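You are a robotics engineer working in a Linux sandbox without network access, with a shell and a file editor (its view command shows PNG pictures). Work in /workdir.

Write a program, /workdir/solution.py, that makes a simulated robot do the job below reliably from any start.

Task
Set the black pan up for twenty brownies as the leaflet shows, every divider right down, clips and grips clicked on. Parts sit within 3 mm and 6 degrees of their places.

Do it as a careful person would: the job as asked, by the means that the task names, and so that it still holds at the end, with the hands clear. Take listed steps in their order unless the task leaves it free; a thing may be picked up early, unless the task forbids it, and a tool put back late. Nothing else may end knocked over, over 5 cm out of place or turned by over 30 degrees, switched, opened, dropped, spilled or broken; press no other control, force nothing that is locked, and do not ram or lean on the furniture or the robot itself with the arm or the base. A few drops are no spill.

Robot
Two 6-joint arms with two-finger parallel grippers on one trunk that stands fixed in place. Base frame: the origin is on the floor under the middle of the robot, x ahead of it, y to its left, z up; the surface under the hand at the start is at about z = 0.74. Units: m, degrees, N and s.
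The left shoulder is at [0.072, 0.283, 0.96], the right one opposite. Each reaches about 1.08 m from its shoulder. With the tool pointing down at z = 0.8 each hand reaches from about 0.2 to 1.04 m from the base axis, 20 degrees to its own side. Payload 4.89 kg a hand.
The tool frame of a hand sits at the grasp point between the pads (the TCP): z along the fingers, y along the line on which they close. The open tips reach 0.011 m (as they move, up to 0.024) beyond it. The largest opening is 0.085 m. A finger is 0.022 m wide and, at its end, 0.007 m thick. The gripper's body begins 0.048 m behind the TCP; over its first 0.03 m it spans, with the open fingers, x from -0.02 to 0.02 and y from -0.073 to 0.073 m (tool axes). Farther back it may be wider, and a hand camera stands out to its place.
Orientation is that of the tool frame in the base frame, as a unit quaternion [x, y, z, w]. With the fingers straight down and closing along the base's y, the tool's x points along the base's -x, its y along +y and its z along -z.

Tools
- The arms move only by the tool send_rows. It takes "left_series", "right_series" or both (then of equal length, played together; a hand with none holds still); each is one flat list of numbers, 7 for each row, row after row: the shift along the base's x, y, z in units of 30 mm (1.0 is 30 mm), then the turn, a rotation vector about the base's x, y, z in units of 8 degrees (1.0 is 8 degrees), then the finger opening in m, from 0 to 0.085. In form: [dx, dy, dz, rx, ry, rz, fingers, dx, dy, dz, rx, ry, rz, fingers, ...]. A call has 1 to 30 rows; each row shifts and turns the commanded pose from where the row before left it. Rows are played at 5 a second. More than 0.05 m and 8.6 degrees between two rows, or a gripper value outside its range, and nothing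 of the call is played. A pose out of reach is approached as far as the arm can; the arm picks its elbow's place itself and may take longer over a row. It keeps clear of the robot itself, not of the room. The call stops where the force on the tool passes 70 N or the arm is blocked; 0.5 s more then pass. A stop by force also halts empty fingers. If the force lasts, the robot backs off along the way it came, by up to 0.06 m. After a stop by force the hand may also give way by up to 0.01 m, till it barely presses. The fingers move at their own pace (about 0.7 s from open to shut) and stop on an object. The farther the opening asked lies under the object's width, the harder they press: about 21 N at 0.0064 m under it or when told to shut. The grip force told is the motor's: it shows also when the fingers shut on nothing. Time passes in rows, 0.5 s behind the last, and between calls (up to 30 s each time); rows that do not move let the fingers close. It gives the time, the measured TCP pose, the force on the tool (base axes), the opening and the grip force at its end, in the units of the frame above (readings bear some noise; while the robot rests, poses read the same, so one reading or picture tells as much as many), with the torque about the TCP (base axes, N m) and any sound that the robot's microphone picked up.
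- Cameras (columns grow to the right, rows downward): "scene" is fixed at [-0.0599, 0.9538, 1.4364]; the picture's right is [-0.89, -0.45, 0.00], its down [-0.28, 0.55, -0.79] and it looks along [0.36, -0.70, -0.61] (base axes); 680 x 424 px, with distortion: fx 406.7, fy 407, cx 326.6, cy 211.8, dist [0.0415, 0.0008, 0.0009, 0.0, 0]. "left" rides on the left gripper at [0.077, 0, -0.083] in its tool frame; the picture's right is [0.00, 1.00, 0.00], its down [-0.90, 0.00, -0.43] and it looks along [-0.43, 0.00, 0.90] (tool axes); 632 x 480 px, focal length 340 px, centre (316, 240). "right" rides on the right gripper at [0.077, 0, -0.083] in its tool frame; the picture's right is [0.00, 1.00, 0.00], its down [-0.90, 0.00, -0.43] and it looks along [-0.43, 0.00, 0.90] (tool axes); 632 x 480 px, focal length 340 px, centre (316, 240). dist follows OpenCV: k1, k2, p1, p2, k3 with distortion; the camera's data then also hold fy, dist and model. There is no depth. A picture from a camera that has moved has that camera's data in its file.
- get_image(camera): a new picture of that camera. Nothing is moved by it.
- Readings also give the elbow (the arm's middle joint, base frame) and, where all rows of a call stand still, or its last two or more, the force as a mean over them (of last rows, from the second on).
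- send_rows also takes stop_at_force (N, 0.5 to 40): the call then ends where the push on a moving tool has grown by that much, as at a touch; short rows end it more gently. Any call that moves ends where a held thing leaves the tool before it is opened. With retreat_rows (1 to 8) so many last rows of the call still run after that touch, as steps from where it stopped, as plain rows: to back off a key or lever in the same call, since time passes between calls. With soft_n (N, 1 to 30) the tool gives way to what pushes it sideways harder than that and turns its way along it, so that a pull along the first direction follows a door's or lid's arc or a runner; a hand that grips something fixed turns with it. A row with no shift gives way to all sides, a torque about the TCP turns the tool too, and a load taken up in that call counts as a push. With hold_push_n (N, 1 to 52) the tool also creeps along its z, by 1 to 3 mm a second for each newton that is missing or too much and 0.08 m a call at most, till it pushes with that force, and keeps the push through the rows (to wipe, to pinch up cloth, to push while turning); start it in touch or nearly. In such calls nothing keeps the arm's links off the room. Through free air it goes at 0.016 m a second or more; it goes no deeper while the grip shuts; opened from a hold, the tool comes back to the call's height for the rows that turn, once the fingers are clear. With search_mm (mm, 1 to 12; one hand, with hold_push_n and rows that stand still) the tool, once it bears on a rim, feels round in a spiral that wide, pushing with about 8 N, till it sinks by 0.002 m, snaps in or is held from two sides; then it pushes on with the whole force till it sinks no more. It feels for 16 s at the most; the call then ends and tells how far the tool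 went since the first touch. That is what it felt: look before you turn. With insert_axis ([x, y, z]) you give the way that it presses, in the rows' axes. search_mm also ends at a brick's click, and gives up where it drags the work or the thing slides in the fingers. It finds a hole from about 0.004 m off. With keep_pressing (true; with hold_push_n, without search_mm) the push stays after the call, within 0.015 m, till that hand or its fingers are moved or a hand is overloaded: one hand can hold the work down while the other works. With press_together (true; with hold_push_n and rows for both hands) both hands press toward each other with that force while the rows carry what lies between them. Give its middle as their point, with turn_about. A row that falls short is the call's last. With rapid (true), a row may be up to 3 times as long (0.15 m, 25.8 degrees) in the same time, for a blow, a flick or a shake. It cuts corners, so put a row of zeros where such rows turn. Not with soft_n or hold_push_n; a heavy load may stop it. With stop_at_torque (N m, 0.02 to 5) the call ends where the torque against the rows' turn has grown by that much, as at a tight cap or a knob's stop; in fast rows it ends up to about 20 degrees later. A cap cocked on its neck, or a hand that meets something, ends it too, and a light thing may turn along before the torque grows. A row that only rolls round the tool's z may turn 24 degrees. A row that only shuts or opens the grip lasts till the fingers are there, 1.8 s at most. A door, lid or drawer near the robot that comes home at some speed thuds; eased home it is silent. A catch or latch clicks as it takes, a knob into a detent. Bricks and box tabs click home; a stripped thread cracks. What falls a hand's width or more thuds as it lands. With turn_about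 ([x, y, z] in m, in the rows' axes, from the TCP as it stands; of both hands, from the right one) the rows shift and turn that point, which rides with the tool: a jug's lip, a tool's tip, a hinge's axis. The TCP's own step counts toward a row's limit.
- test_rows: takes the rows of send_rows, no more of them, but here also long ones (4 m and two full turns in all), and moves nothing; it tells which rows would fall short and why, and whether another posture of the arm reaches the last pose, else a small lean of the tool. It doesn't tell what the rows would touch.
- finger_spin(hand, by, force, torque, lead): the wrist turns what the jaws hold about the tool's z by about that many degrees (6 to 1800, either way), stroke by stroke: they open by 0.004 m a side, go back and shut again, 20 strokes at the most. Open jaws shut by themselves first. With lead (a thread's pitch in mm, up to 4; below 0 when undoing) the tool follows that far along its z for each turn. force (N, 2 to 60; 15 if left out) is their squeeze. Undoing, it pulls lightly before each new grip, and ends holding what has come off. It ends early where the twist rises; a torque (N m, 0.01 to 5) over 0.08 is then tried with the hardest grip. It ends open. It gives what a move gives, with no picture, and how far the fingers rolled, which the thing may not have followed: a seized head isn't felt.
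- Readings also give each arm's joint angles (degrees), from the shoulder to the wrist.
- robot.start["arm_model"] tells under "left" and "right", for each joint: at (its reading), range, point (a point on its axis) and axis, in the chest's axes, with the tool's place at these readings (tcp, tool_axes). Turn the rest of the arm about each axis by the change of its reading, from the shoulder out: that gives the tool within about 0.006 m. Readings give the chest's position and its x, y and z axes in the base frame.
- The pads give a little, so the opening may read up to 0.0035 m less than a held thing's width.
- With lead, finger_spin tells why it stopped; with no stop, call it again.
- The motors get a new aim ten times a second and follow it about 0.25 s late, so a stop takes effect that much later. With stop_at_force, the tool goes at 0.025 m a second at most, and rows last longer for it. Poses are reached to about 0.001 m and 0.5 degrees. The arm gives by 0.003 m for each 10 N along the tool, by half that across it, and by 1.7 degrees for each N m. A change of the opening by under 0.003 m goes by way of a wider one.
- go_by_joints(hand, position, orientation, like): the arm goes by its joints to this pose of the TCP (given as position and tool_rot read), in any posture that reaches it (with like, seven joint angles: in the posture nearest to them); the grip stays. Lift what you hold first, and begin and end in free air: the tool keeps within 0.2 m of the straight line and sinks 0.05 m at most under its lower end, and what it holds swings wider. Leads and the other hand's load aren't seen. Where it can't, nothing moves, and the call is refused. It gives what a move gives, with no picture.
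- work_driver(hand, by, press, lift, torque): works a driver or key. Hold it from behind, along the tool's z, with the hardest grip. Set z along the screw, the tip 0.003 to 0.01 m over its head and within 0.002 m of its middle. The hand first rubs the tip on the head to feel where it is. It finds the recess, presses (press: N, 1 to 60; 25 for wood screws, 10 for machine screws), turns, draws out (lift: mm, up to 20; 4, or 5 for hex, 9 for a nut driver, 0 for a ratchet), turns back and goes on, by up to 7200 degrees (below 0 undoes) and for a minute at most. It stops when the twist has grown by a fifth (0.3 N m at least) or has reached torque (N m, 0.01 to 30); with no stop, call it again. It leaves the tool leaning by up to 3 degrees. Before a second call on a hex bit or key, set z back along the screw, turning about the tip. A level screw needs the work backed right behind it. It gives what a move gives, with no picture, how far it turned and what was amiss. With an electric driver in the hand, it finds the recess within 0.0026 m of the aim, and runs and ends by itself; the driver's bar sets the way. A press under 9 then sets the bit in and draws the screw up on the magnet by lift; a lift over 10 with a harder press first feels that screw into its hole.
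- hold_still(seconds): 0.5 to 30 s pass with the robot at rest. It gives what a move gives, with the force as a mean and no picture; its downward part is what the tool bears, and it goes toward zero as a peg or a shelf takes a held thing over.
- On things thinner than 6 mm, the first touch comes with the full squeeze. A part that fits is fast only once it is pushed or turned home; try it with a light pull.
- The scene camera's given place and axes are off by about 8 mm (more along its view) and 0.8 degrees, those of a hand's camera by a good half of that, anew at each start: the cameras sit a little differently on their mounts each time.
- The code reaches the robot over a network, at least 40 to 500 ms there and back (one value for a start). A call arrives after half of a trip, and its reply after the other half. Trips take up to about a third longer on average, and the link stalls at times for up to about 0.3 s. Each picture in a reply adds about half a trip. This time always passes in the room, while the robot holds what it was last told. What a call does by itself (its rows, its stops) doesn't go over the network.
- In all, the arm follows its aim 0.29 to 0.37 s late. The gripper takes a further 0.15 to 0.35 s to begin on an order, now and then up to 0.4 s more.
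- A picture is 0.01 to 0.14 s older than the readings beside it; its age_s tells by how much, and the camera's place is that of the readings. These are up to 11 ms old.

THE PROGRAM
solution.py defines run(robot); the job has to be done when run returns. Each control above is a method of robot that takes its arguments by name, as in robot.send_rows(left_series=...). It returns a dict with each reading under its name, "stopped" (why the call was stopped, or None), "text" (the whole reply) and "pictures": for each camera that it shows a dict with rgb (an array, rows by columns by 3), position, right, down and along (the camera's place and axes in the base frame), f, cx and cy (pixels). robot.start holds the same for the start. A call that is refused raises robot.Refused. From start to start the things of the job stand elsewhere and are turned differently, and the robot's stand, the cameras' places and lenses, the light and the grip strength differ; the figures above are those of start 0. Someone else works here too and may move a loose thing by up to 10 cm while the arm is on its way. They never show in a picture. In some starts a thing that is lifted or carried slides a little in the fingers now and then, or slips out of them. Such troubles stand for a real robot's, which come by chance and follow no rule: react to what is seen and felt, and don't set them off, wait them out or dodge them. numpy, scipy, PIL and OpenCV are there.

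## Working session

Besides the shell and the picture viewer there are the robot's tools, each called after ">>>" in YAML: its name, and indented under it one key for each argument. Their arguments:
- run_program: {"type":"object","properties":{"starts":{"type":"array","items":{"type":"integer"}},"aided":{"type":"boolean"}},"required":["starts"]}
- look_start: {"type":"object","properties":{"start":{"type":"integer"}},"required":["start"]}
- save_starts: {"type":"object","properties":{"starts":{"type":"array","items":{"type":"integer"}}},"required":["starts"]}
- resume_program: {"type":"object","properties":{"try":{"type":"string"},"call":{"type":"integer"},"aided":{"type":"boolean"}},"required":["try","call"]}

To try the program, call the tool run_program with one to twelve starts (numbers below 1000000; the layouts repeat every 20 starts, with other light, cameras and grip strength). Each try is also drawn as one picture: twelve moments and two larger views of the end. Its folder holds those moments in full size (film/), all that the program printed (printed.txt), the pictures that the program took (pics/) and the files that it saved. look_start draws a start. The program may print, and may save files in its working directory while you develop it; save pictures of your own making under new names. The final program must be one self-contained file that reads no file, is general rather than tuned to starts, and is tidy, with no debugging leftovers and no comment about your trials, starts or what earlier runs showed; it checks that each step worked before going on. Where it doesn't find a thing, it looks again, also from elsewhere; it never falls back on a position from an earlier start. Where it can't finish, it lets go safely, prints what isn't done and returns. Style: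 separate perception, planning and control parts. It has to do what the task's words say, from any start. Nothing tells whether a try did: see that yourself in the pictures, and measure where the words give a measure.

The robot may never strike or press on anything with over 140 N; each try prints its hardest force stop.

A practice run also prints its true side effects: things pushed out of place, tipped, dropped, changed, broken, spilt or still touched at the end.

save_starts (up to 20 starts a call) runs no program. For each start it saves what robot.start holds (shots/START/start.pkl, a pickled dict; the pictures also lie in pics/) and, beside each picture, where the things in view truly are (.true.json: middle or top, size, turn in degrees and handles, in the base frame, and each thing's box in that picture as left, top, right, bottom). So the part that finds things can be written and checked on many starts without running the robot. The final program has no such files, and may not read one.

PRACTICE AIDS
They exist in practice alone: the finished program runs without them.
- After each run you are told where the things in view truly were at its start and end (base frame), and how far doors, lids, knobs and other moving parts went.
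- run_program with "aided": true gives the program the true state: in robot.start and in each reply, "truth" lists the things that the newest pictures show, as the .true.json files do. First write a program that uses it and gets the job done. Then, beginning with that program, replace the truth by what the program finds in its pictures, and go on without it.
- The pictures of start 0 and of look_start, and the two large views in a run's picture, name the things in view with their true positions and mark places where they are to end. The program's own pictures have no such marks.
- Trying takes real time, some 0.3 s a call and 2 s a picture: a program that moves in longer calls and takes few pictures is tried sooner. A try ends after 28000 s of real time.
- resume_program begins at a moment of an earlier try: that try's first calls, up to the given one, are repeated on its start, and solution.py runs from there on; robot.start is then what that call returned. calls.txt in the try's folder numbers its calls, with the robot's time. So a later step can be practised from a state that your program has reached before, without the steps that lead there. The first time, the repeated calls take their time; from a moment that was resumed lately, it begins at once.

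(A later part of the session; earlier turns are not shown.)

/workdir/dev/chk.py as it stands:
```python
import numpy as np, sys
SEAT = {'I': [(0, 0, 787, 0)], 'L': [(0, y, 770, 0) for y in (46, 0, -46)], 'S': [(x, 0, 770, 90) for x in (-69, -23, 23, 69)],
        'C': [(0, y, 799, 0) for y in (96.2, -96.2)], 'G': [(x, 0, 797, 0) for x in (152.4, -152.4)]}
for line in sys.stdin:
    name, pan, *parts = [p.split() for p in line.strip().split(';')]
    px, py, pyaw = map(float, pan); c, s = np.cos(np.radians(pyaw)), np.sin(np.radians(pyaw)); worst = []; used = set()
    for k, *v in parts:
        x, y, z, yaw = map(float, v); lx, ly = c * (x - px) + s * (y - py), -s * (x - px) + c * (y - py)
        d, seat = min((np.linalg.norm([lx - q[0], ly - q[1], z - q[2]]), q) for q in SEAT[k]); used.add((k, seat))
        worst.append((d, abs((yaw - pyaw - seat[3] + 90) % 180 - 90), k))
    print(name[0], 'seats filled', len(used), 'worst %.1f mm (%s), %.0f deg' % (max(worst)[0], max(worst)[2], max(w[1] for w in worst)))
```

>>> run_program:
  starts: [418,419,420,421,422,423]

```text
start 418: the program ran to its end; ended at 661 s after 435 calls; force stops 0; side effects: none; picture: runs/046_start418/film.png
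truly, at the start (base frame, m): square-cornered baking pan middle [0.55, 0.154, 0.768], turned -95.0 degrees; lifting insert middle [0.499, 0.533, 0.78], turned 65.0 degrees; long divider middle [0.617, -0.193, 0.768], turned -82.0 degrees; long divider middle [0.649, -0.188, 0.768], turned -82.0 degrees; long divider middle [0.682, -0.183, 0.768], turned -82.0 degrees; short divider middle [0.486, -0.212, 0.768], turned -82.0 degrees; short divider middle [0.519, -0.207, 0.768], turned -82.0 degrees; short divider middle [0.551, -0.202, 0.768], turned -82.0 degrees; short divider middle [0.584, -0.198, 0.768], turned -82.0 degrees; rim clip middle [0.361, 0.225, 0.748], turned -118.0 degrees; handle grip middle [0.354, 0.297, 0.749], turned -91.0 degrees; rim clip middle [0.356, 0.123, 0.748], turned 93.0 degrees; handle grip middle [0.334, -0.049, 0.749], turned -28.0 degrees; strip holder middle [0.584, -0.198, 0.751], turned -82.0 degrees; leaflet middle [0.831, 0.218, 0.873], turned -96.0 degrees
truly, at the end (base frame, m): square-cornered baking pan middle [0.55, 0.154, 0.768], turned -95.0 degrees; lifting insert middle [0.55, 0.153, 0.787], turned 85.0 degrees; long divider middle [0.504, 0.157, 0.77], turned -95.0 degrees; long divider middle [0.55, 0.153, 0.77], turned -95.0 degrees; long divider middle [0.596, 0.15, 0.77], turned -95.0 degrees; short divider middle [0.556, 0.222, 0.77], turned 175.0 degrees; short divider middle [0.552, 0.176, 0.77], turned 175.0 degrees; short divider middle [0.548, 0.13, 0.77], turned 175.0 degrees; short divider middle [0.545, 0.084, 0.77], turned 175.0 degrees; rim clip middle [0.645, 0.146, 0.799], turned -95.0 degrees; handle grip middle [0.562, 0.306, 0.797], turned -95.0 degrees; rim clip middle [0.454, 0.162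, 0.799], turned 86.0 degrees; handle grip middle [0.538, 0.002, 0.797], turned -94.0 degrees
The pan is set up.

start 419: the program ran to its end; ended at 672 s after 473 calls; force stops 0; side effects: none; picture: runs/046_start419/film.png
truly, at the start (base frame, m): square-cornered baking pan middle [0.464, 0.176, 0.768], turned -101.0 degrees; lifting insert middle [0.439, 0.554, 0.78], turned 39.0 degrees; long divider middle [0.48, -0.195, 0.768], turned -74.0 degrees; long divider middle [0.512, -0.186, 0.768], turned -74.0 degrees; long divider middle [0.544, -0.177, 0.768], turned -74.0 degrees; short divider middle [0.353, -0.23, 0.768], turned -74.0 degrees; short divider middle [0.385, -0.222, 0.768], turned -74.0 degrees; short divider middle [0.417, -0.213, 0.768], turned -74.0 degrees; short divider middle [0.449, -0.204, 0.768], turned -74.0 degrees; rim clip middle [0.249, 0.247, 0.748], turned -96.0 degrees; handle grip middle [0.29, 0.343, 0.749], turned -166.0 degrees; rim clip middle [0.258, 0.062, 0.748], turned 138.0 degrees; handle grip middle [0.259, -0.033, 0.749], turned 9.0 degrees; leaflet middle [0.724, 0.125, 0.873], turned -95.0 degrees; strip holder middle [0.449, -0.204, 0.751], turned -74.0 degrees
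truly, at the end (base frame, m): square-cornered baking pan middle [0.463, 0.176, 0.768], turned -101.0 degrees; lifting insert middle [0.463, 0.175, 0.787], turned 78.0 degrees; long divider middle [0.509, 0.167, 0.77], turned 78.0 degrees; long divider middle [0.419, 0.185, 0.77], turned 78.0 degrees; long divider middle [0.464, 0.176, 0.77], turned 78.0 degrees; short divider middle [0.478, 0.243, 0.77], turned -12.0 degrees; short divider middle [0.468, 0.198, 0.77], turned -11.0 degrees; short divider middle [0.459, 0.153, 0.77], turned -11.0 degrees; short divider middle [0.45, 0.108, 0.77], turned -11.0 degrees; rim clip middle [0.369, 0.195, 0.799], turned -101.0 degrees; handle grip middle [0.494, 0.325, 0.797], turned -101.0 degrees; rim clip middle [0.558, 0.157, 0.799], turned 79.0 degrees; handle grip middle [0.433, 0.026, 0.797], turned -102.0 degrees
Setback: the long divider slipped out of the fingers
The pan is set up.

start 420: the program ran to its end; ended at 625 s after 432 calls; force stops 0; side effects: none; picture: runs/046_start420/film.png
truly, at the start (base frame, m): square-cornered baking pan middle [0.481, 0.126, 0.768], turned -94.0 degrees; lifting insert middle [0.419, 0.584, 0.78], turned 31.0 degrees; long divider middle [0.437, -0.198, 0.768], turned -77.0 degrees; long divider middle [0.469, -0.19, 0.768], turned -77.0 degrees; long divider middle [0.501, -0.183, 0.768], turned -77.0 degrees; short divider middle [0.309, -0.229, 0.768], turned -77.0 degrees; short divider middle [0.341, -0.221, 0.768], turned -77.0 degrees; short divider middle [0.373, -0.213, 0.768], turned -77.0 degrees; short divider middle [0.405, -0.206, 0.768], turned -77.0 degrees; rim clip middle [0.288, 0.225, 0.748], turned -68.0 degrees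; handle grip middle [0.318, 0.314, 0.749], turned 180.0 degrees; rim clip middle [0.316, 0.146, 0.748], turned -156.0 degrees; handle grip middle [0.307, -0.037, 0.749], turned -134.0 degrees; strip holder middle [0.405, -0.206, 0.751], turned -77.0 degrees; leaflet middle [0.736, 0.079, 0.873], turned -92.0 degrees
truly, at the end (base frame, m): square-cornered baking pan middle [0.48, 0.126, 0.768], turned -94.0 degrees; lifting insert middle [0.481, 0.126, 0.787], turned -94.0 degrees; long divider middle [0.435, 0.129, 0.77], turned -94.0 degrees; long divider middle [0.481, 0.125, 0.77], turned -94.0 degrees; long divider middle [0.527, 0.121, 0.77], turned -94.0 degrees; short divider middle [0.476, 0.056, 0.77], turned -5.0 degrees; short divider middle [0.48, 0.103, 0.77], turned -5.0 degrees; short divider middle [0.483, 0.149, 0.77], turned -5.0 degrees; short divider middle [0.487, 0.194, 0.77], turned -5.0 degrees; rim clip middle [0.576, 0.119, 0.799], turned -95.0 degrees; handle grip middle [0.492, 0.278, 0.797], turned -95.0 degrees; rim clip middle [0.385, 0.134, 0.799], turned -95.0 degrees; handle grip middle [0.469, -0.026, 0.797], turned -94.0 degrees
The pan is set up.

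start 421: the program ran to its end; ended at 744 s after 426 calls; force stops 0; side effects: none; picture: runs/046_start421/film.png
truly, at the start (base frame, m): square-cornered baking pan middle [0.466, 0.176, 0.768], turned -94.0 degrees; lifting insert middle [0.488, 0.582, 0.78], turned -36.0 degrees; long divider middle [0.533, -0.164, 0.768], turned -107.0 degrees; long divider middle [0.565, -0.174, 0.768], turned -107.0 degrees; long divider middle [0.596, -0.183, 0.768], turned -107.0 degrees; short divider middle [0.407, -0.126, 0.768], turned -107.0 degrees; short divider middle [0.438, -0.136, 0.768], turned -107.0 degrees; short divider middle [0.47, -0.145, 0.768], turned -107.0 degrees; short divider middle [0.502, -0.155, 0.768], turned -107.0 degrees; rim clip middle [0.271, 0.245, 0.748], turned -180.0 degrees; handle grip middle [0.286, 0.324, 0.749], turned -151.0 degrees; rim clip middle [0.224, 0.107, 0.748], turned 126.0 degrees; handle grip middle [0.253, 0.009, 0.749], turned 92.0 degrees; strip holder middle [0.502, -0.155, 0.751], turned -107.0 degrees; leaflet middle [0.734, 0.206, 0.873], turned -87.0 degrees
truly, at the end (base frame, m): square-cornered baking pan middle [0.466, 0.176, 0.768], turned -94.0 degrees; lifting insert middle [0.467, 0.175, 0.787], turned -94.0 degrees; long divider middle [0.421, 0.179, 0.77], turned -94.0 degrees; long divider middle [0.467, 0.176, 0.77], turned -94.0 degrees; long divider middle [0.512, 0.172, 0.77], turned -94.0 degrees; short divider middle [0.462, 0.106, 0.77], turned 176.0 degrees; short divider middle [0.465, 0.152, 0.77], turned 176.0 degrees; short divider middle [0.468, 0.198, 0.77], turned 176.0 degrees; short divider middle [0.472, 0.244, 0.77], turned 176.0 degrees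; rim clip middle [0.37, 0.183, 0.799], turned 85.0 degrees; handle grip middle [0.477, 0.328, 0.797], turned -94.0 degrees; rim clip middle [0.562, 0.168, 0.799], turned 86.0 degrees; handle grip middle [0.455, 0.023, 0.797], turned 86.0 degrees
The pan is set up.

start 422: the program ran to its end; ended at 908 s after 586 calls; force stops 0; side effects: none; picture: runs/046_start422/film.png
truly, at the start (base frame, m): square-cornered baking pan middle [0.467, 0.15, 0.768], turned -95.0 degrees; lifting insert middle [0.464, 0.493, 0.78], turned 80.0 degrees; long divider middle [0.465, -0.218, 0.768], turned -111.0 degrees; long divider middle [0.495, -0.23, 0.768], turned -111.0 degrees; long divider middle [0.526, -0.242, 0.768], turned -111.0 degrees; short divider middle [0.341, -0.171, 0.768], turned -111.0 degrees; short divider middle [0.372, -0.183, 0.768], turned -111.0 degrees; short divider middle [0.403, -0.194, 0.768], turned -111.0 degrees; short divider middle [0.434, -0.206, 0.768], turned -111.0 degrees; rim clip middle [0.263, 0.217, 0.748], turned -179.0 degrees; handle grip middle [0.29, 0.354, 0.749], turned -16.0 degrees; rim clip middle [0.245, 0.165, 0.748], turned -18.0 degrees; handle grip middle [0.259, 0.043, 0.749], turned 160.0 degrees; strip holder middle [0.434, -0.206, 0.751], turned -111.0 degrees; leaflet middle [0.732, 0.064, 0.873], turned -82.0 degrees
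truly, at the end (base frame, m): square-cornered baking pan middle [0.466, 0.15, 0.768], turned -95.0 degrees; lifting insert middle [0.467, 0.15, 0.787], turned 85.0 degrees; long divider middle [0.421, 0.155, 0.77], turned -95.0 degrees; long divider middle [0.467, 0.151, 0.77], turned -95.0 degrees; long divider middle [0.512, 0.147, 0.77], turned -95.0 degrees; short divider middle [0.465, 0.128, 0.77], turned 175.0 degrees; short divider middle [0.46, 0.082, 0.77], turned 174.0 degrees; short divider middle [0.469, 0.174, 0.77], turned 175.0 degrees; short divider middle [0.473, 0.219, 0.77], turned 175.0 degrees; rim clip middle [0.371, 0.159, 0.799], turned 85.0 degrees; handle grip middle [0.453, -0.002, 0.797], turned -95.0 degrees; rim clip middle [0.562, 0.142, 0.799], turned -95.0 degrees; handle grip middle [0.48, 0.302, 0.797], turned -96.0 degrees
Setback: the handle grip is not where it was
Setback: the left hand fell short of its goal
Setback: the left hand fell short of its goal
Setback: the left hand fell short of its goal
Setback: the handle grip has to be taken afresh
The pan is set up.

start 423: the program ran to its end; ended at 688 s after 474 calls; force stops 0; side effects: none; picture: runs/046_start423/film.png
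truly, at the start (base frame, m): square-cornered baking pan middle [0.543, 0.161, 0.768], turned -89.0 degrees; lifting insert middle [0.505, 0.515, 0.78], turned 34.0 degrees; long divider middle [0.426, -0.18, 0.768], turned -71.0 degrees; long divider middle [0.457, -0.169, 0.768], turned -71.0 degrees; long divider middle [0.488, -0.159, 0.768], turned -71.0 degrees; short divider middle [0.301, -0.222, 0.768], turned -71.0 degrees; short divider middle [0.332, -0.211, 0.768], turned -71.0 degrees; short divider middle [0.363, -0.201, 0.768], turned -71.0 degrees; short divider middle [0.395, -0.19, 0.768], turned -71.0 degrees; rim clip middle [0.399, 0.113, 0.748], turned 57.0 degrees; handle grip middle [0.318, 0.319, 0.749], turned 88.0 degrees; rim clip middle [0.28, 0.165, 0.748], turned -81.0 degrees; handle grip middle [0.354, -0.008, 0.749], turned -79.0 degrees; strip holder middle [0.395, -0.19, 0.751], turned -71.0 degrees; leaflet middle [0.803, 0.126, 0.873], turned -90.0 degrees
truly, at the end (base frame, m): square-cornered baking pan middle [0.543, 0.161, 0.768], turned -89.0 degrees; lifting insert middle [0.543, 0.161, 0.787], turned -89.0 degrees; long divider middle [0.497, 0.16, 0.77], turned -89.0 degrees; long divider middle [0.543, 0.161, 0.77], turned -89.0 degrees; long divider middle [0.589, 0.162, 0.77], turned -89.0 degrees; short divider middle [0.544, 0.092, 0.77], turned 0.0 degrees; short divider middle [0.544, 0.138, 0.77], turned 1.0 degrees; short divider middle [0.543, 0.184, 0.77], turned 1.0 degrees; short divider middle [0.542, 0.23, 0.77], turned 1.0 degrees; rim clip middle [0.447, 0.16, 0.799], turned 91.0 degrees; handle grip middle [0.541, 0.314, 0.797], turned 91.0 degrees; rim clip middle [0.639, 0.163, 0.799],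 turned -89.0 degrees; handle grip middle [0.545, 0.009, 0.797], turned -89.0 degrees
Setback: the insert is not where it was
The pan is set up.
```

```bash
cd /workdir; python3 dev/chk.py <<'E'
418;550 154 -95;I 550 153 787 85;L 504 157 770 -95;L 550 153 770 -95;L 596 150 770 -95;S 556 222 770 175;S 552 176 770 175;S 548 130 770 175;S 545 84 770 175;C 645 146 799 -95;G 562 306 797 -95;C 454 162 799 86;G 538 2 797 -94
419;463 176 -101;I 463 175 787 78;L 509 167 770 78;L 419 185 770 78;L 464 176 770 78;S 478 243 770 -12;S 468 198 770 -11;S 459 153 770 -11;S 450 108 770 -11;C 369 195 799 -101;G 494 325 797 -101;C 558 157 799 79;G 433 26 797 -102
420;480 126 -94;I 481 126 787 -94;L 435 129 770 -94;L 481 125 770 -94;L 527 121 770 -94;S 476 56 770 -5;S 480 103 770 -5;S 483 149 770 -5;S 487 194 770 -5;C 576 119 799 -95;G 492 278 797 -95;C 385 134 799 -95;G 469 -26 797 -94
421;466 176 -94;I 467 175 787 -94;L 421 179 770 -94;L 467 176 770 -94;L 512 172 770 -94;S 462 106 770 176;S 465 152 770 176;S 468 198 770 176;S 472 244 770 176;C 370 183 799 85;G 477 328 797 -94;C 562 168 799 86;G 455 23 797 86
422;466 150 -95;I 467 150 787 85;L 421 155 770 -95;L 467 151 770 -95;L 512 147 770 -95;S 465 128 770 175;S 460 82 770 174;S 469 174 770 175;S 473 219 770 175;C 371 159 799 85;G 453 -2 797 -95;C 562 142 799 -95;G 480 302 797 -96
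423;543 161 -89;I 543 161 787 -89;L 497 160 770 -89;L 543 161 770 -89;L 589 162 770 -89;S 544 92 770 0;S 544 138 770 1;S 543 184 770 1;S 542 230 770 1;C 447 160 799 91;G 541 314 797 91;C 639 163 799 -89;G 545 9 797 -89
E
sed -n '395,586p' runs/046_start422/calls.txt | awk '{printf "%s:%s:%s  ", $1, $2, substr($4,1,4)} END{print ""}' | fold -w 220; ls runs/046_start422/pics | grep png | tail -40 | tr '\n' ' '; ls runs/046_start422/film
```

```text
418 seats filled 12 worst 1.6 mm (S), 1 deg
419 seats filled 12 worst 2.0 mm (G), 1 deg
420 seats filled 12 worst 2.3 mm (S), 1 deg
421 seats filled 12 worst 1.4 mm (S), 1 deg
422 seats filled 12 worst 1.5 mm (S), 1 deg
423 seats filled 12 worst 0.9 mm (G), 1 deg
395:630.3:test  396:637.1:send  397:637.4:get_  398:637.7:test  399:638.0:test  400:642.9:send  401:643.1:get_  402:643.4:test  403:646.9:send  404:647.1:get_  405:647.4:test  406:650.3:send  407:650.5:get_  408:655.2:te
st  409:660.3:send  410:660.5:get_  411:661.7:test  412:662.0:test  413:662.2:test  414:662.5:test  415:666.0:send  416:666.2:get_  417:666.6:test  418:668.9:send  419:670.0:send  420:671.4:send  421:671.7:test  422:675.
2:send  423:675.4:get_  424:676.4:test  425:676.6:test  426:676.8:test  427:677.0:test  428:677.2:test  429:677.5:test  430:680.9:send  431:681.2:get_  432:681.5:test  433:683.8:send  434:684.9:send  435:686.3:send  436:
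686.6:test  437:690.0:send  438:690.3:get_  439:691.2:test  440:691.5:test  441:691.7:test  442:692.0:test  443:692.2:test  444:692.4:test  445:692.7:test  446:696.2:send  447:696.4:get_  448:696.8:test  449:698.5:send  
450:699.6:send  451:701.1:send  452:701.3:test  453:704.8:send  454:705.0:get_  455:706.0:test  456:706.2:test  457:706.4:test  458:706.7:test  459:706.9:test  460:707.1:test  461:707.3:test  462:710.8:send  463:711.0:ge
t_  464:711.4:test  465:714.8:send  466:716.3:send  467:719.0:send  468:720.5:send  469:720.7:get_  470:722.9:send  471:723.1:test  472:724.1:send  473:729.4:send  474:729.6:test  475:734.1:send  476:734.3:get_  477:735.
4:send  478:736.2:test  479:737.6:send  480:739.1:send  481:740.4:send  482:741.6:send  483:744.3:send  484:746.0:send  485:747.4:send  486:749.9:send  487:751.0:test  488:754.9:send  489:755.1:test  490:755.4:test  491:
758.3:send  492:759.3:send  493:762.7:send  494:764.2:send  495:765.6:send  496:765.9:test  497:767.6:send  498:771.8:send  499:772.1:get_  500:772.4:test  501:775.5:send  502:775.7:get_  503:776.0:test  504:779.5:send  
505:779.7:get_  506:780.0:test  507:782.3:send  508:782.6:get_  509:782.9:test  510:786.2:send  511:786.4:get_  512:786.8:test  513:789.9:send  514:790.1:get_  515:796.9:test  516:802.0:send  517:802.2:test  518:806.3:se
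nd  519:806.5:get_  520:807.4:test  521:807.7:test  522:812.0:send  523:812.2:get_  524:812.5:test  525:814.6:send  526:816.1:send  527:818.7:send  528:820.2:send  529:820.4:get_  530:822.6:send  531:822.9:test  532:823.
2:test  533:825.1:send  534:828.7:send  535:830.4:send  536:830.6:get_  537:832.5:send  538:833.8:send  539:835.0:send  540:838.6:send  541:840.5:send  542:842.0:send  543:842.3:test  544:844.0:send  545:846.5:send  546:
846.7:get_  547:847.6:test  548:851.2:send  549:851.5:test  550:851.7:test  551:856.4:send  552:856.6:get_  553:857.0:test  554:858.8:send  555:860.2:send  556:861.3:send  557:862.6:send  558:863.8:send  559:865.1:send  
560:867.7:send  561:869.2:send  562:869.5:get_  563:871.6:send  564:871.9:test  565:872.1:test  566:874.0:send  567:875.6:send  568:877.3:send  569:877.5:get_  570:879.3:send  571:880.6:send  572:881.9:send  573:885.4:se
nd  574:887.0:send  575:888.4:send  576:888.7:test  577:890.4:send  578:892.8:send  579:893.1:get_  580:893.6:test  581:898.9:send  582:899.1:test  583:903.2:send  584:903.4:get_  585:904.3:test  586:908.0:send  
366_right.png 372_left.png 381_left.png 387_left.png 397_left.png 401_left.png 409_left.png 416_left.png 426_left.png 430_left.png 443_left.png 447_left.png 450_left.png 453_left.png 456_left.png 462_left.png 470_left.png 478_left.png 485_left.png 494_left.png 501_left.png 511_left.png 517_left.png 524_right.png 548_right.png 551_right.png 554_right.png 557_right.png 561_right.png 564_right.png 569_left.png 573_left.png 579_left.png 587_left.png 597_left.png 603_right.png 613_right.png 621_right.png 631_right.png 636_left.png 00_0s.png
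01_37s.png
02_79s.png
03_119s.png
04_169s.png
05_215s.png
06_298s.png
07_372s.png
08_513s.png
09_707s.png
10_786s.png
11_908s.png
```

View /workdir/runs/046_start422/film.png

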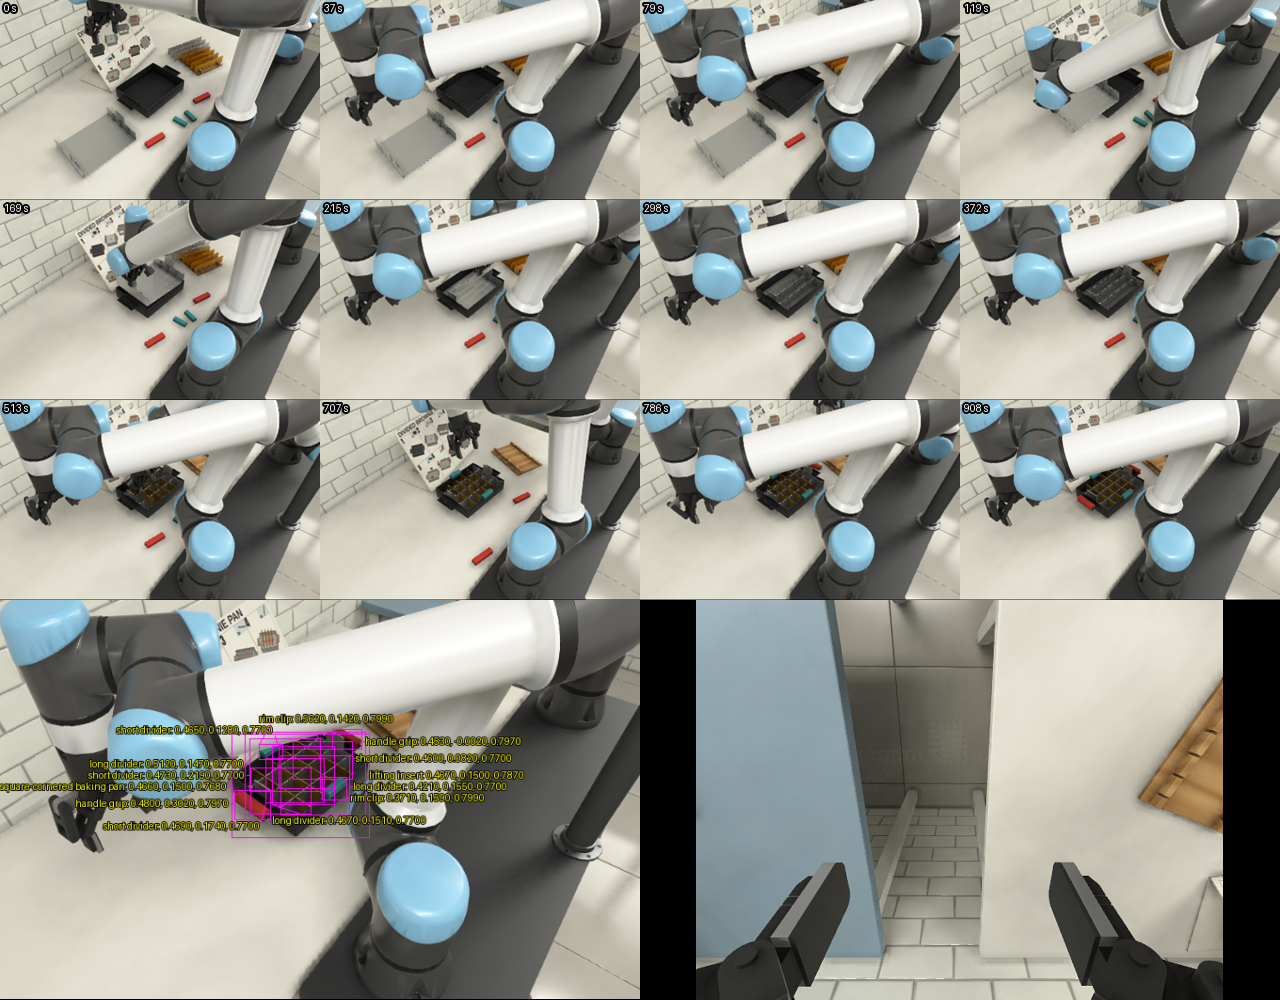

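```bash
cd /workdir; cmp solution.py dev/sol_045.py && echo same; wc -l solution.py; ls; ls -d */046* 046* 2>/dev/null
```

```text
same
1792 solution.py
dev
pics
runs
shots
solution.py
src
start0
runs/046_start418
runs/046_start419
runs/046_start420
runs/046_start421
runs/046_start422
runs/046_start423
```

```bash
cd /workdir/runs/046_start422; ls; cat printed.txt; sed -n 405,470p calls.txt | cut -c1-260
```

```text
calls.txt
film
film.png
pics
printed.txt
solution.py
Setback: the handle grip is not where it was
Setback: the left hand fell short of its goal
Setback: the left hand fell short of its goal
Setback: the left hand fell short of its goal
Setback: the handle grip has to be taken afresh
The pan is set up.
405 647.4 s test_rows
406 650.3 s send_rows
407 650.5 s get_image
408 655.2 s test_rows
409 660.3 s send_rows
410 660.5 s get_image
411 661.7 s test_rows
412 662.0 s test_rows
413 662.2 s test_rows
414 662.5 s test_rows
415 666.0 s send_rows
416 666.2 s get_image
417 666.6 s test_rows
418 668.9 s send_rows
419 670.0 s send_rows
420 671.4 s send_rows
421 671.7 s test_rows
422 675.2 s send_rows
423 675.4 s get_image
424 676.4 s test_rows
425 676.6 s test_rows
426 676.8 s test_rows
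427 677.0 s test_rows
428 677.2 s test_rows
429 677.5 s test_rows
430 680.9 s send_rows
431 681.2 s get_image
432 681.5 s test_rows
433 683.8 s send_rows
434 684.9 s send_rows
435 686.3 s send_rows
436 686.6 s test_rows
437 690.0 s send_rows
438 690.3 s get_image
439 691.2 s test_rows
440 691.5 s test_rows
441 691.7 s test_rows
442 692.0 s test_rows
443 692.2 s test_rows
444 692.4 s test_rows
445 692.7 s test_rows
446 696.2 s send_rows
447 696.4 s get_image
448 696.8 s test_rows
449 698.5 s send_rows
450 699.6 s send_rows
451 701.1 s send_rows
452 701.3 s test_rows
453 704.8 s send_rows
454 705.0 s get_image
455 706.0 s test_rows
456 706.2 s test_rows
457 706.4 s test_rows
458 706.7 s test_rows
459 706.9 s test_rows
460 707.1 s test_rows
461 707.3 s test_rows
462 710.8 s send_rows
463 711.0 s get_image
464 711.4 s test_rows
465 714.8 s send_rows
466 716.3 s send_rows
467 719.0 s send_rows
468 720.5 s send_rows
469 720.7 s get_image
470 722.9 s send_rows
```

```bash
cd /workdir; cat src/d_*.py | head -420; wc -l src/*
```

```text
# ======================================================================================
# Control
# ======================================================================================

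WIDE_OPEN = 0.085
ROW_SHIFT, ROW_TURN, MOST_ROWS = 0.03, 8, 30


class Setback(Exception):
    """A step didn't work; the job looks again and retries."""


class Arm:
    """One arm with its gripper and camera. `readings` is shared with the other arm."""

    def __init__(self, robot, hand, readings, world):
        self.robot, self.hand, self.readings, self.world = robot, hand, readings, world
        self.camera, self.other, self.load = Camera(), None, None
        self.asked = min(WIDE_OPEN, self.opening)
        self.sounds, self.dropped = '', False

    @property
    def pose(self):
        frame = pose(*self.readings[self.hand + '_position'])
        frame[:3, :3] = Rotation.from_quat(self.readings[self.hand + '_tool_rot']).as_matrix()
        return frame

    @property
    def opening(self):
        return self.readings[self.hand + '_opening']

    @property
    def load_askew(self):
        """Whether the part has tipped in the fingers, which prises them open."""
        return self.opening > self.load.grasp.width + MM

    def _rows(self, frames):
        steps = [(b[:3, 3] - a[:3, 3], np.degrees(untwist(b @ inverse(a))[3:])) for a, b in zip(frames, frames[1:])]
        return [[*shift / ROW_SHIFT, *turn / ROW_TURN, self.asked] for shift, turn in steps]

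    def _series(self, rows):
        return {self.hand + '_series': [float(value) for row in rows for value in row]}

    def _send(self, rows, **options):
        """Plays the rows and tells whether they were stopped."""
        stopped = None
        while rows and not stopped:
            reply = self.robot.send_rows(**self._series(rows[:MOST_ROWS]), **options)
            self.readings.update(reply)
            self.sounds += str(reply.get('heard') or '')
            stopped, rows = reply['stopped'], rows[MOST_ROWS:]
        self.dropped = 'left the tool' in (stopped or '')
        self._track_load()
        return bool(stopped)

    def _track_load(self):
        if self.load:
            part = self.load.part
            self.world.put(part, self.pose @ self.load.pose)
            if self.dropped or not self.load.grasp.holds(min(self.opening, self.load.grasp.width)):
                self.load, part.lost = None, True
                raise Setback(f'the {part.shape.name} slipped out of the fingers')

    def check_load(self):
        """Makes sure that the part is still in the fingers."""
        self._send(self._rows([self.pose] * 2))

    def reaches(self, *goals):
        """Whether the tool can pass through these poses, one after the other."""
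        rows = [row for leg in legs(self.hand, [self.pose, *goals])
                for row in self._rows(between(self.hand, *leg, 0.4, 70))]
        try:
            return 'fall short' not in self.robot.test_rows(**self._series(rows))['text']
        except self.robot.Refused:
            return False

    def move(self, goal, stride=0.03, still=0):
        """Goes straight to the goal through free air."""
        if self._send(self._rows(between(self.hand, self.pose, goal, stride) + [goal] * still)) and self.dropped:
            self._send(self._rows(between(self.hand, self.pose, goal, stride) + [goal] * still))
        if distance(self.pose, goal) > 0.012 or angle(self.pose, goal) > 4:
            raise Setback(f'the {self.hand} hand fell short of its goal')

    def way_to(self, goal):
        """Waypoints that lead round whatever is in the way; None if the arm cannot follow them."""
        way = route(self.world, self.hand, self.pose, goal, max(self.asked, self.opening), self.load)
        return way if self.reaches(*way) else None

    def carry_warily(self, goal):
        """Carries a load that can sag in short stretches, and sets it down where it does so or meets something."""
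        for frame in between(self.hand, self.pose, goal, 0.04, 15)[1:]:
            touched = self._send(self._rows(between(self.hand, self.pose, frame, 5 * MM, 2)), stop_at_force=2.5)
            if touched or self.load_askew:
                part = self.set_down()
                raise Setback(f'the {part.shape.name} has shifted in the fingers')

    def follow(self, way, still=0):
        for _, frame in legs(self.hand, [self.pose, *way]):
            if self.load and self.load.part.shape is INSERT:
                self.carry_warily(frame)
            self.move(frame, 0.025 if self.load else 0.035, still if frame is way[-1] else 0)

    def travel(self, goal, still=0):
        way = self.way_to(goal)
        if way is None:
            raise Setback(f'the {self.hand} hand has no way to its goal')
        self.follow(way, still)

    def settle(self, goal):
        """Closes in on a near goal till the readings agree with it."""
        for _ in range(3):
            if distance(self.pose, goal) < 0.8 * MM and angle(self.pose, goal) < 0.3:
                return
            self._send(self._rows(between(self.hand, self.pose, goal, 5 * MM, 1.5) + [goal]), soft_n=30)

    def feel(self, goal, force, stride=4 * MM, give=30):
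        """Goes slowly toward the goal, giving way sideways above `give`. Tells whether a touch stopped it."""
        frames = between(self.hand, self.pose, goal, stride, 1.5)
        return self._send(self._rows(frames), stop_at_force=force, soft_n=give)

    def wipe(self, shift, push):
        """Shifts the fingertips while they press on what they touch."""
        frames = [self.pose] * 4 + between(self.hand, self.pose, pose(*shift) @ self.pose, 4 * MM)
        self._send(self._rows(frames), hold_push_n=push, soft_n=15)

    def grip(self, opening):
        self.asked = float(opening)
        self._send(self._rows([self.pose] * 2))

    def grasp(self, part, grasp):
        """Goes to a part and shuts the fingers on it. Gives it as a load; None if they didn't get it."""
        tool = part.pose @ grasp.frame
        self.asked = grasp.opening
        self.travel(tool @ pose(z=-APPROACH))
        self.settle(tool @ pose(z=-APPROACH + 5 * MM))
        if grasp.grope:
            self.feel(tool @ pose(z=-2 * grasp.grope), 5)
            self.feel(tool @ pose(z=grasp.grope), 3, stride=MM)
        else:
            self.feel(tool, 5)
        if distance(self.pose, tool) > 3 * MM + grasp.grope:
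            return None
        tool = self.pose
        self.grip(grasp.width - 7 * MM if grasp.grope else 0)
        if not grasp.holds(self.opening):
            return None
        load = Load(part, grasp, grasp.squared(inverse(tool) @ part.pose))
        self.world.put(part, self.pose @ load.pose)
        return load

    def withdraw(self, opening, length=APPROACH):
        """Opens the fingers and draws them back."""
        self.grip(opening)
        self.move(self.pose @ pose(z=-length), 0.015)

    def let_go(self):
        """Releases the part and gives it."""
        load, self.load = self.load, None
        self.withdraw(load.grasp.width + RELEASE)
        return load.part

    def set_down(self):
        """Lowers the part on the spot till it rests, releases it and gives it; it has to be looked for then."""
        self.feel(raised(self.pose, TABLE_Z + 0.03 - self.pose[2, 3]), 4, give=2)
        part = self.let_go()
        part.lost = True
        return part

    def park(self):
        if distance(self.pose, parking(self.hand)) > 0.02:
            self.travel(parking(self.hand))

    def alone(self):
        """This arm, with the other one out of its way."""
        self.other.park()
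        return self

    def look(self):
        reply = self.robot.get_image(camera=self.hand)
        self.readings.update(reply)
        return View(self.camera, reply['pictures'][self.hand], self.pose[:3, 3], self.opening,
                    (self.other.pose, gripper_boxes(self.other.opening)))
  315 src/a_geometry.py
  480 src/b_perception.py
  330 src/c_planning.py
  184 src/d_control.py
  483 src/e_job.py
 1792 total
```

```bash
cd /workdir; cp solution.py dev/sol_final_backup.py
cat > solution.py <<'EOF'
def run(robot):
    print(robot.start['text'])
    print('stopped:', robot.start.get('stopped'))
    robot.get_image(camera='scene')
    robot.get_image(camera='left')
EOF
cat src/c_planning.py
```

```text
# ======================================================================================
# Planning
# ======================================================================================

SIDE = {'left': 1, 'right': -1}
SHOULDER_AXIS = {hand: np.array([0.06, 0.42 * SIDE[hand], 0.96]) for hand in HANDS}
WRIST_IN_TOOL, WRIST_LINK, WRIST_OFFSET = (0, 0, -0.242), 0.1, 0.134
MOST_TURN, MOST_STRETCH, LOWEST_WRIST, OFF_OTHER_SHOULDER = 160, 0.78, TABLE_Z + 0.14, 0.31
APPROACH = 0.04
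HEADROOM = 0.025
RELEASE = 0.01
HANDS_APART = 6 * MM
MEETING_PLACE = (0.44, 0.0, 1.0)

# The hand, the spot on the table and the heading of the first look over the table, and of a wider one.
TABLE_MIDDLE, TABLE_RADIUS = (0.48, 0.17), 0.55
OVERVIEWS = ((('left', 0.47, 0.5, 0), ('right', 0.45, -0.04, 0)),
             (('right', 0.45, -0.3, 0), ('right', 0.5, 0.1, 80), ('left', 0.45, 0.25, -80), ('left', 0.55, 0.68, 0)))

# The headings, slants and distances from which a camera looks at a thing.
ALL_ROUND = ((-130, 30, 0.34), (-70, 30, 0.34), (0, 0, 0.4), (0, 35, 0.34), (70, 30, 0.34), (130, 30, 0.34))
CALIBRATION_VIEWS = ((-90, 0, 0.27), (0, 25, 0.36), (90, 12, 0.27), (90, 30, 0.36))
HOLDER_VIEWS = ((0, 20, 0.33), (90, 0, 0.33))
INSPECTION_VIEWS = ((-22, 50, 0.3), (22, 50, 0.3))


class Seat:
    """Where a part belongs in its base.

    `lip` is how far above that it first meets its guides, `drop` how far above it the fingers may let go.
    """

    def __init__(self, shape, base, x, y, z, yaw, lip, drop=0):
        self.shape, self.base, self.lip, self.drop = shape, base, lip * MM, drop * MM
        self.frame = pose(x * MM, y * MM, z * MM, yaw)
        self.part = None

    @property
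    def pose(self):
        return self.base.pose @ self.frame

    def holds(self, part):
        return distance(part.pose, self.pose) < 1.5 * MM and angle(nearest_turn(part.pose, self.pose), self.pose) < 1.5


def leaflet_steps(world):
    """The seats in the order in which the leaflet fills them."""
    return ([Seat(INSERT, world.pan, 0, 0, 7, 0, 49.2, drop=5)]
            + [Seat(LONG, world.insert, 0, y, 3, 0, 39 if y else 77, drop=5) for y in LONG_ROWS]
            + [Seat(SHORT, world.insert, x, 0, 3, 90, 40, drop=24) for x in SHORT_ROWS]
            + [Seat(CLIP, world.pan, 0, side * 96.2, 51, 0, 6) for side in (1, -1)]
            + [Seat(GRIP, world.pan, side * 152.4, 0, 48, 90, 8) for side in (1, -1)])


def holder_slots():
    return [pose(0, y * MM, 8 * MM) for y in HOLDER_ROWS]


def attitude(hand, frame):
    """The tool's lean from straight down (about x and y), the arm's bearing, and the wrist's turn from it."""
    axis = np.cross([0, 0, -1], frame[:3, 2])
    lean = axis / max(np.linalg.norm(axis), 1e-9) * np.arccos(np.clip(-frame[2, 2], -1, 1))
    yaw = heading(twist(np.r_[0, 0, 0, -lean]) @ frame @ FINGERS_DOWN)
    x, y, _ = apply(frame, WRIST_IN_TOOL) - SHOULDER_AXIS[hand]
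    bearing = np.degrees(np.arctan2(y, x) + SIDE[hand] * np.arcsin(min(1, WRIST_OFFSET / np.hypot(x, y))))
    return np.r_[np.degrees(lean[:2]), bearing, wrap(yaw - bearing)]


def between(hand, start, goal, stride, swing=7.5):
    """Tool poses from start to goal in even steps, turning the way round that the wrist allows."""
    first, last = (attitude(hand, frame) @ [[1, 0, 0], [0, 1, 0], [0, 0, 1], [0, 0, 1]] for frame in (start, goal))
    count = int(np.ceil(max(distance(start, goal) / stride, np.linalg.norm(last - first) / swing, 1)))
    frames = []
    for share in np.linspace(0, 1, count + 1):
        lean_x, lean_y, yaw = first + (last - first) * share
        frames.append(twist(np.radians([0, 0, 0, lean_x, lean_y, 0])) @ pose(yaw=yaw) @ FINGERS_DOWN)
        frames[-1][:3, 3] = start[:3, 3] + (goal[:3, 3] - start[:3, 3]) * share
    return frames


def forearm_end(hand, frame):
    """How far ahead of the shoulder and above it the forearm ends."""
    ahead, aside, up = pose(yaw=attitude(hand, frame)[2])[:3, :3].T
    link = np.cross(aside, frame[:3, 2])
    end = apply(frame, WRIST_IN_TOOL) + WRIST_LINK * link / np.linalg.norm(link) - SHOULDER_AXIS[hand]
    return end @ ahead, end @ up


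def overreach(hand, frame, margin=0.0):
    """How far the forearm ends beyond the reach of a bent elbow; below zero, how much too near the shoulder."""
    ahead, above = forearm_end(hand, frame)
    return ahead - np.clip(ahead, 0.16 - 0.42 * above + margin, np.sqrt(max(0, MOST_STRETCH ** 2 - above ** 2)))


def within_reach(hand, frame, margin=0.0):
    """The pose, shifted toward the shoulder or away from it as far as the arm needs."""
    return pose(*apply(pose(yaw=attitude(hand, frame)[2]), [-overreach(hand, frame, margin), 0, 0])) @ frame


def strain(hand, frame):
    """How awkward a tool pose is for a hand: about 0 is easy, infinity is impossible."""
    lean_x, lean_y, _, turn = attitude(hand, frame)
    wrist = apply(frame, WRIST_IN_TOOL)
    height = min(wrist[2], SHOULDER_AXIS[hand][2] + forearm_end(hand, frame)[1])
    crowded = np.linalg.norm(wrist[:2] - SHOULDER_AXIS[hand][:2] * [1, -1]) < OFF_OTHER_SHOULDER
    if abs(turn) > MOST_TURN or overreach(hand, frame, 5 * MM) or height < LOWEST_WRIST or crowded:
        return np.inf
    return (turn / MOST_TURN) ** 2 + (np.hypot(lean_x, lean_y) / 30) ** 2 + 3 * (0.2 - SIDE[hand] * frame[1, 3])


def legs(hand, stops):
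    """(start, goal) of the straight moves through the stops, bent outward where they would crowd the shoulder."""
    frames = stops[:1]
    for start, goal in zip(stops, stops[1:]):
        frames += [within_reach(hand, frame, 0.025) for frame in between(hand, start, goal, 0.09, 30)[1:-1]
                   if overreach(hand, frame, 0.01) < 0] + [goal]
    return list(zip(frames, frames[1:]))


def parking(hand):
    return pose(0.42, 0.6 * SIDE[hand], 1.05) @ FINGERS_DOWN


def across(frame):
    """The heading, away from the robot, that runs across a thing's length."""
    return wrap(heading(frame) - 90, 180)


def turned(directions, turn):
    return [(yaw + turn, slant, reach) for yaw, slant, reach in directions]


def viewpoint(target, yaw, slant, reach):
    """The tool pose whose camera looks at the target along the heading `yaw`, `slant` off the vertical."""
    frame = pose(yaw=yaw, pitch=CAMERA_TILT - slant) @ FINGERS_DOWN
    eye = frame @ CAMERA_IN_TOOL
    frame[:3, 3] = target - eye[:3, 2] * reach - eye[:3, 3]
    return frame


def route(world, hand, start, goal, opening, load=None):
    """Waypoints to the goal: straight if that is free, else up, across at the lowest free height, and down."""
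    fingers, carried = gripper_boxes(opening), [load.part] if load else []

    def room(frame):
        result = world.clearance(fingers, frame, *carried)
        return min(result, world.clearance(load.part.shape.boxes, frame @ load.pose, *carried)) if load else result

    def free(first, last):
        frames = (frame for leg in legs(hand, [first, last]) for frame in between(hand, *leg, 0.02, 10))
        return all(room(frame) > HEADROOM for frame in frames)

    if free(start, goal):
        return [goal]
    for level in np.arange(min(start[2, 3], goal[2, 3]), 1.15, 0.01):
        up, over = (within_reach(hand, raised(frame, max(0, level - frame[2, 3]))) for frame in (start, goal))
        if free(up, over):
            break
    return [frame for frame, end in ((up, start), (over, goal)) if distance(frame, end) > MM] + [goal]


class Grasp:
    """A tool pose in a part's frame. `roll` is how far round the part's length it comes from the top.

    With a `fit_for_work` grasp the part can be set down upright. `grope` is how far the fingertips
    feel on for what a flat part lies on.
    """

    def __init__(self, frame, width, opening, roll, cost, grope):
        self.frame, self.width, self.opening = frame, width, opening
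        self.roll, self.cost, self.grope = roll, cost, grope
        self.fit_for_work = roll == 0 and lowest(gripper_boxes(width), frame) > MM

    def holds(self, opening):
        return max(0.45 * self.width, self.width - 4 * MM) < opening < self.width + 2 * MM

    def squared(self, in_hand):
        """The pose of the part in the hand once the pads have centred it and turned it flat."""
        return twist(untwist(in_hand @ self.frame) * [1, 0, 1, 0, 1, 0]) @ inverse(self.frame)


class Load:
    """A part in a hand, with its pose in the tool frame; that is `sure` if it was taken from a known rest."""

    def __init__(self, part, grasp, in_hand):
        self.part, self.grasp, self.pose = part, grasp, in_hand
        self.sure, self.inspections = False, 0

    def tool_at(self, part_pose):
        return part_pose @ inverse(self.pose)


@functools.lru_cache(maxsize=None)
def grasps(shape):
    """All the ways to take hold of a shape.

    Only the fingertips' corners get a hold on a flat plate's edges, and only away from its notches.
    """
    if shape is INSERT:
        sites = [(pose(side * 117.5 * MM, 0, shape.size[2], yaw=90), 3 * MM, 38 * MM, 0, 0) for side in (1, -1)]
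    else:
        sites = []
        for roll, share in itertools.product((0, 90, 180, 270), (0, 0.2, -0.2, 0.3, -0.3, 0.4, -0.4)):
            width, height = shape.size[[2, 1] if roll % 180 else [1, 2]]
            top = pose(*shape.middle) @ pose(roll=roll) @ pose(share * shape.size[0], 0, height / 2)
            sites.append((top, width, height, roll, 12 * abs(share)))
    deepest = {INSERT: 34 * MM, SHORT: 17.5 * MM}.get(shape, 20 * MM)
    leans = (0, 15, -15, 30, -30) + ((60, -60) if shape in BLOCKS else ())
    result = []
    for (top, width, height, roll, cost), lean, flip, (spare, tight) in itertools.product(
            sites, leans, (0, 180), ((18 * MM, 0), (7 * MM, 2))):
        flat = height < 5 * MM
        depth = min(deepest, height - (0 if flat else 3 * MM) - 11 * MM * abs(np.sin(np.radians(lean))))
        frame = top @ pose(z=-depth, yaw=flip, pitch=lean) @ FINGERS_DOWN @ pose(z=-tip_reach(width))
        corner = apply(frame, [-np.sign(lean) * 11 * MM, 0, tip_reach(width)])
        if not flat or abs(lean) == 30 and np.abs(shape.slits[..., 0] - corner[0]).min() > 3 * MM:
            result.append(Grasp(frame, width, width + spare, roll, cost + tight + abs(lean) / 60, 3.5 * MM * flat))
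    return result


def fingers_fit(world, part, tool, grasp, opening, slack=0.0):
    """Whether the hand has room at the tool pose and on its way there; its boxes are a little larger than it is."""
    return all(world.clearance(gripper_boxes(width), tool @ pose(z=-back - grasp.grope), part) > -0.5 * MM - slack
               for width, back in ((grasp.width, 0), (opening, 0), (opening, APPROACH / 2), (opening, APPROACH)))


def cheapest_first(choices):
    """Sorts (cost, ...) tuples, leaving out the impossible ones."""
    return sorted((choice for choice in choices if np.isfinite(choice[0])), key=lambda choice: choice[0])


def possible_picks(world, part, frame):
    """(cost, hand, grasp) for each way in which the part can be taken from above if it lies at this pose."""
    for grasp in grasps(part.shape):
        tool = frame @ grasp.frame
        if tool[2, 2] < -0.45 and fingers_fit(world, part, tool, grasp, grasp.opening):
            cramped = max(0, 1 - world.room(gripper_boxes(grasp.opening), tool, part) / (4 * MM))
            cost = grasp.cost + 4 * cramped + 0.5 * part.failed_grasps.count(grasp)
            yield from cheapest_first((cost + strain(hand, tool), hand, grasp) for hand in HANDS)


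def pick_choices(world, part):
    return cheapest_first(possible_picks(world, part, part.pose))


def drag_choices(world, part):
    """(hand, tool pose, shift) with which the shut fingertips can draw a part to where it can be taken."""
    shape, fingers = part.shape, gripper_boxes(0)

    def free(boxes, frame, shift, margin):
        return all(world.room(boxes, pose(*shift * share) @ frame, part) > margin for share in np.linspace(0, 1, 5))

    touches, leans = [], ((0, 0), (0, 25), (0, 50), (25, 0), (50, 0))
    for share, yaw, (pitch, roll) in itertools.product((0, 0.2, -0.2, 0.4, -0.4), range(0, 360, 30), leans):
        section = np.array([[shape.low, shape.high]]) * [0, 1, 1] + [share * shape.size[0], 0, 0]
        points = apply(part.pose, corners(section)[0])
        tool = pose(*points.mean(0), yaw, pitch, roll) @ FINGERS_DOWN @ pose(z=-tip_reach(0))
        tool = raised(tool, points[:, 2].max() - lowest(fingers, tool))
        if free(fingers, tool, -APPROACH * tool[:3, 2], 3 * MM):
            touches += [(4 * abs(share) + strain(hand, tool), hand, tool) for hand in HANDS]
    touching = min(0, world.room(shape.boxes, part.pose, part)) - MM
    for length, direction in itertools.product((0.035, 0.06, 0.1), range(0, 360, 30)):
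        shift = apply(pose(yaw=direction), [length, 0, 0])
        if (free(shape.boxes, part.pose, shift, touching) and world.on_worktop(shape, pose(*shift) @ part.pose)
                and all(any(possible_picks(world, part, pose(*shift * share) @ part.pose)) for share in (0.6, 1))):
            for _, hand, tool in cheapest_first(touches)[:12]:
                if free(fingers, tool, shift, 3 * MM):
                    yield hand, tool, shift


def seat_choices(world, hand, load, tool, seat, slack):
    """(cost, turn) for each way round in which a part, so held, can go into its seat."""
    choices, opening = [], load.grasp.width + RELEASE
    for turn in (np.eye(4), HALF_TURN):
        there = load.tool_at(seat.pose @ turn)
        if fingers_fit(world, load.part, raised(there, seat.drop), load.grasp, opening, slack):
            choices.append((strain(hand, there) + angle(tool, there) / 180, turn))
    return cheapest_first(choices)


def rest_choices(world, hand, load, tool):
    """(cost, pose) for the free places on the table where a held part can be put down."""
    shape, choices = load.part.shape, []
    for x, y, yaw in itertools.product(np.arange(0.28, 0.7, 0.035), np.arange(-0.36, 0.72, 0.035), range(0, 360, 45)):
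        frame = pose(x, y, 0, yaw, roll=-load.grasp.roll)
        frame = raised(frame, TABLE_Z - lowest(shape.boxes, frame))
        choices.append((strain(hand, load.tool_at(frame)) + 8 * distance(tool, load.tool_at(frame)), frame))
    return ((cost, frame) for cost, frame in cheapest_first(choices)
            if world.on_worktop(shape, frame) and world.room(shape.boxes, frame, load.part) > 0.02
            and world.room(gripper_boxes(load.grasp.opening), load.tool_at(frame), load.part) > 0.01)


@functools.lru_cache(maxsize=None)
def second_grasps(shape, grasp):
    """The best few grasps, fit for work, that leave room for a hand that already holds the part."""
    def apart(second):
        return all(gap(gripper_boxes(grasp.opening), grasp.frame @ pose(z=-ours),
                       gripper_boxes(second.opening), second.frame @ pose(z=-theirs)) > HANDS_APART
                   for ours, theirs in ((0, 0), (APPROACH, 0), (0, APPROACH)))

    roomy = [second for second in grasps(shape) if second.fit_for_work and second.opening > second.width + RELEASE]
    return list(itertools.islice(filter(apart, sorted(roomy, key=lambda second: second.cost)), 8))


def handover_choices(hand, other_hand, shape, grasp):
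    """(cost, pose of the part, grasp) with which the other hand can take a part over, both hands from above."""
    choices = []
    for second in second_grasps(shape, grasp):
        leftward = (apply(grasp.frame, [0, 0, -0.2]) - apply(second.frame, [0, 0, -0.2])) * SIDE[hand]
        forward = np.cross(leftward, -grasp.frame[:3, 2] - second.frame[:3, 2])
        if np.linalg.norm(forward) > 0.05:
            axes = np.array([forward, leftward, np.cross(forward, leftward)])
            held = pose(*-shape.middle)
            held[:3] = axes / np.linalg.norm(axes, axis=1, keepdims=True) @ held[:3]
            for yaw in (0, 35, -35):
                frame = pose(*MEETING_PLACE, yaw) @ held
                effort = strain(hand, frame @ grasp.frame) + strain(other_hand, frame @ second.frame)
                choices.append((2 * second.cost + effort + abs(yaw) / 50, frame, second))
    return cheapest_first(choices)


def tipped(home, shape, end, offset, pitch, roll):
    """A pose off `home` in which one lower corner, at the end +1 or -1, is the lowest point.

    offset: that corner's shift toward its end, toward its side, and up.
    """
    corner = pose(end * shape.high[0], shape.high[1])
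    return home @ pose(end * offset[0], *offset[1:]) @ corner @ pose(pitch=end * pitch, roll=-roll) @ inverse(corner)
```

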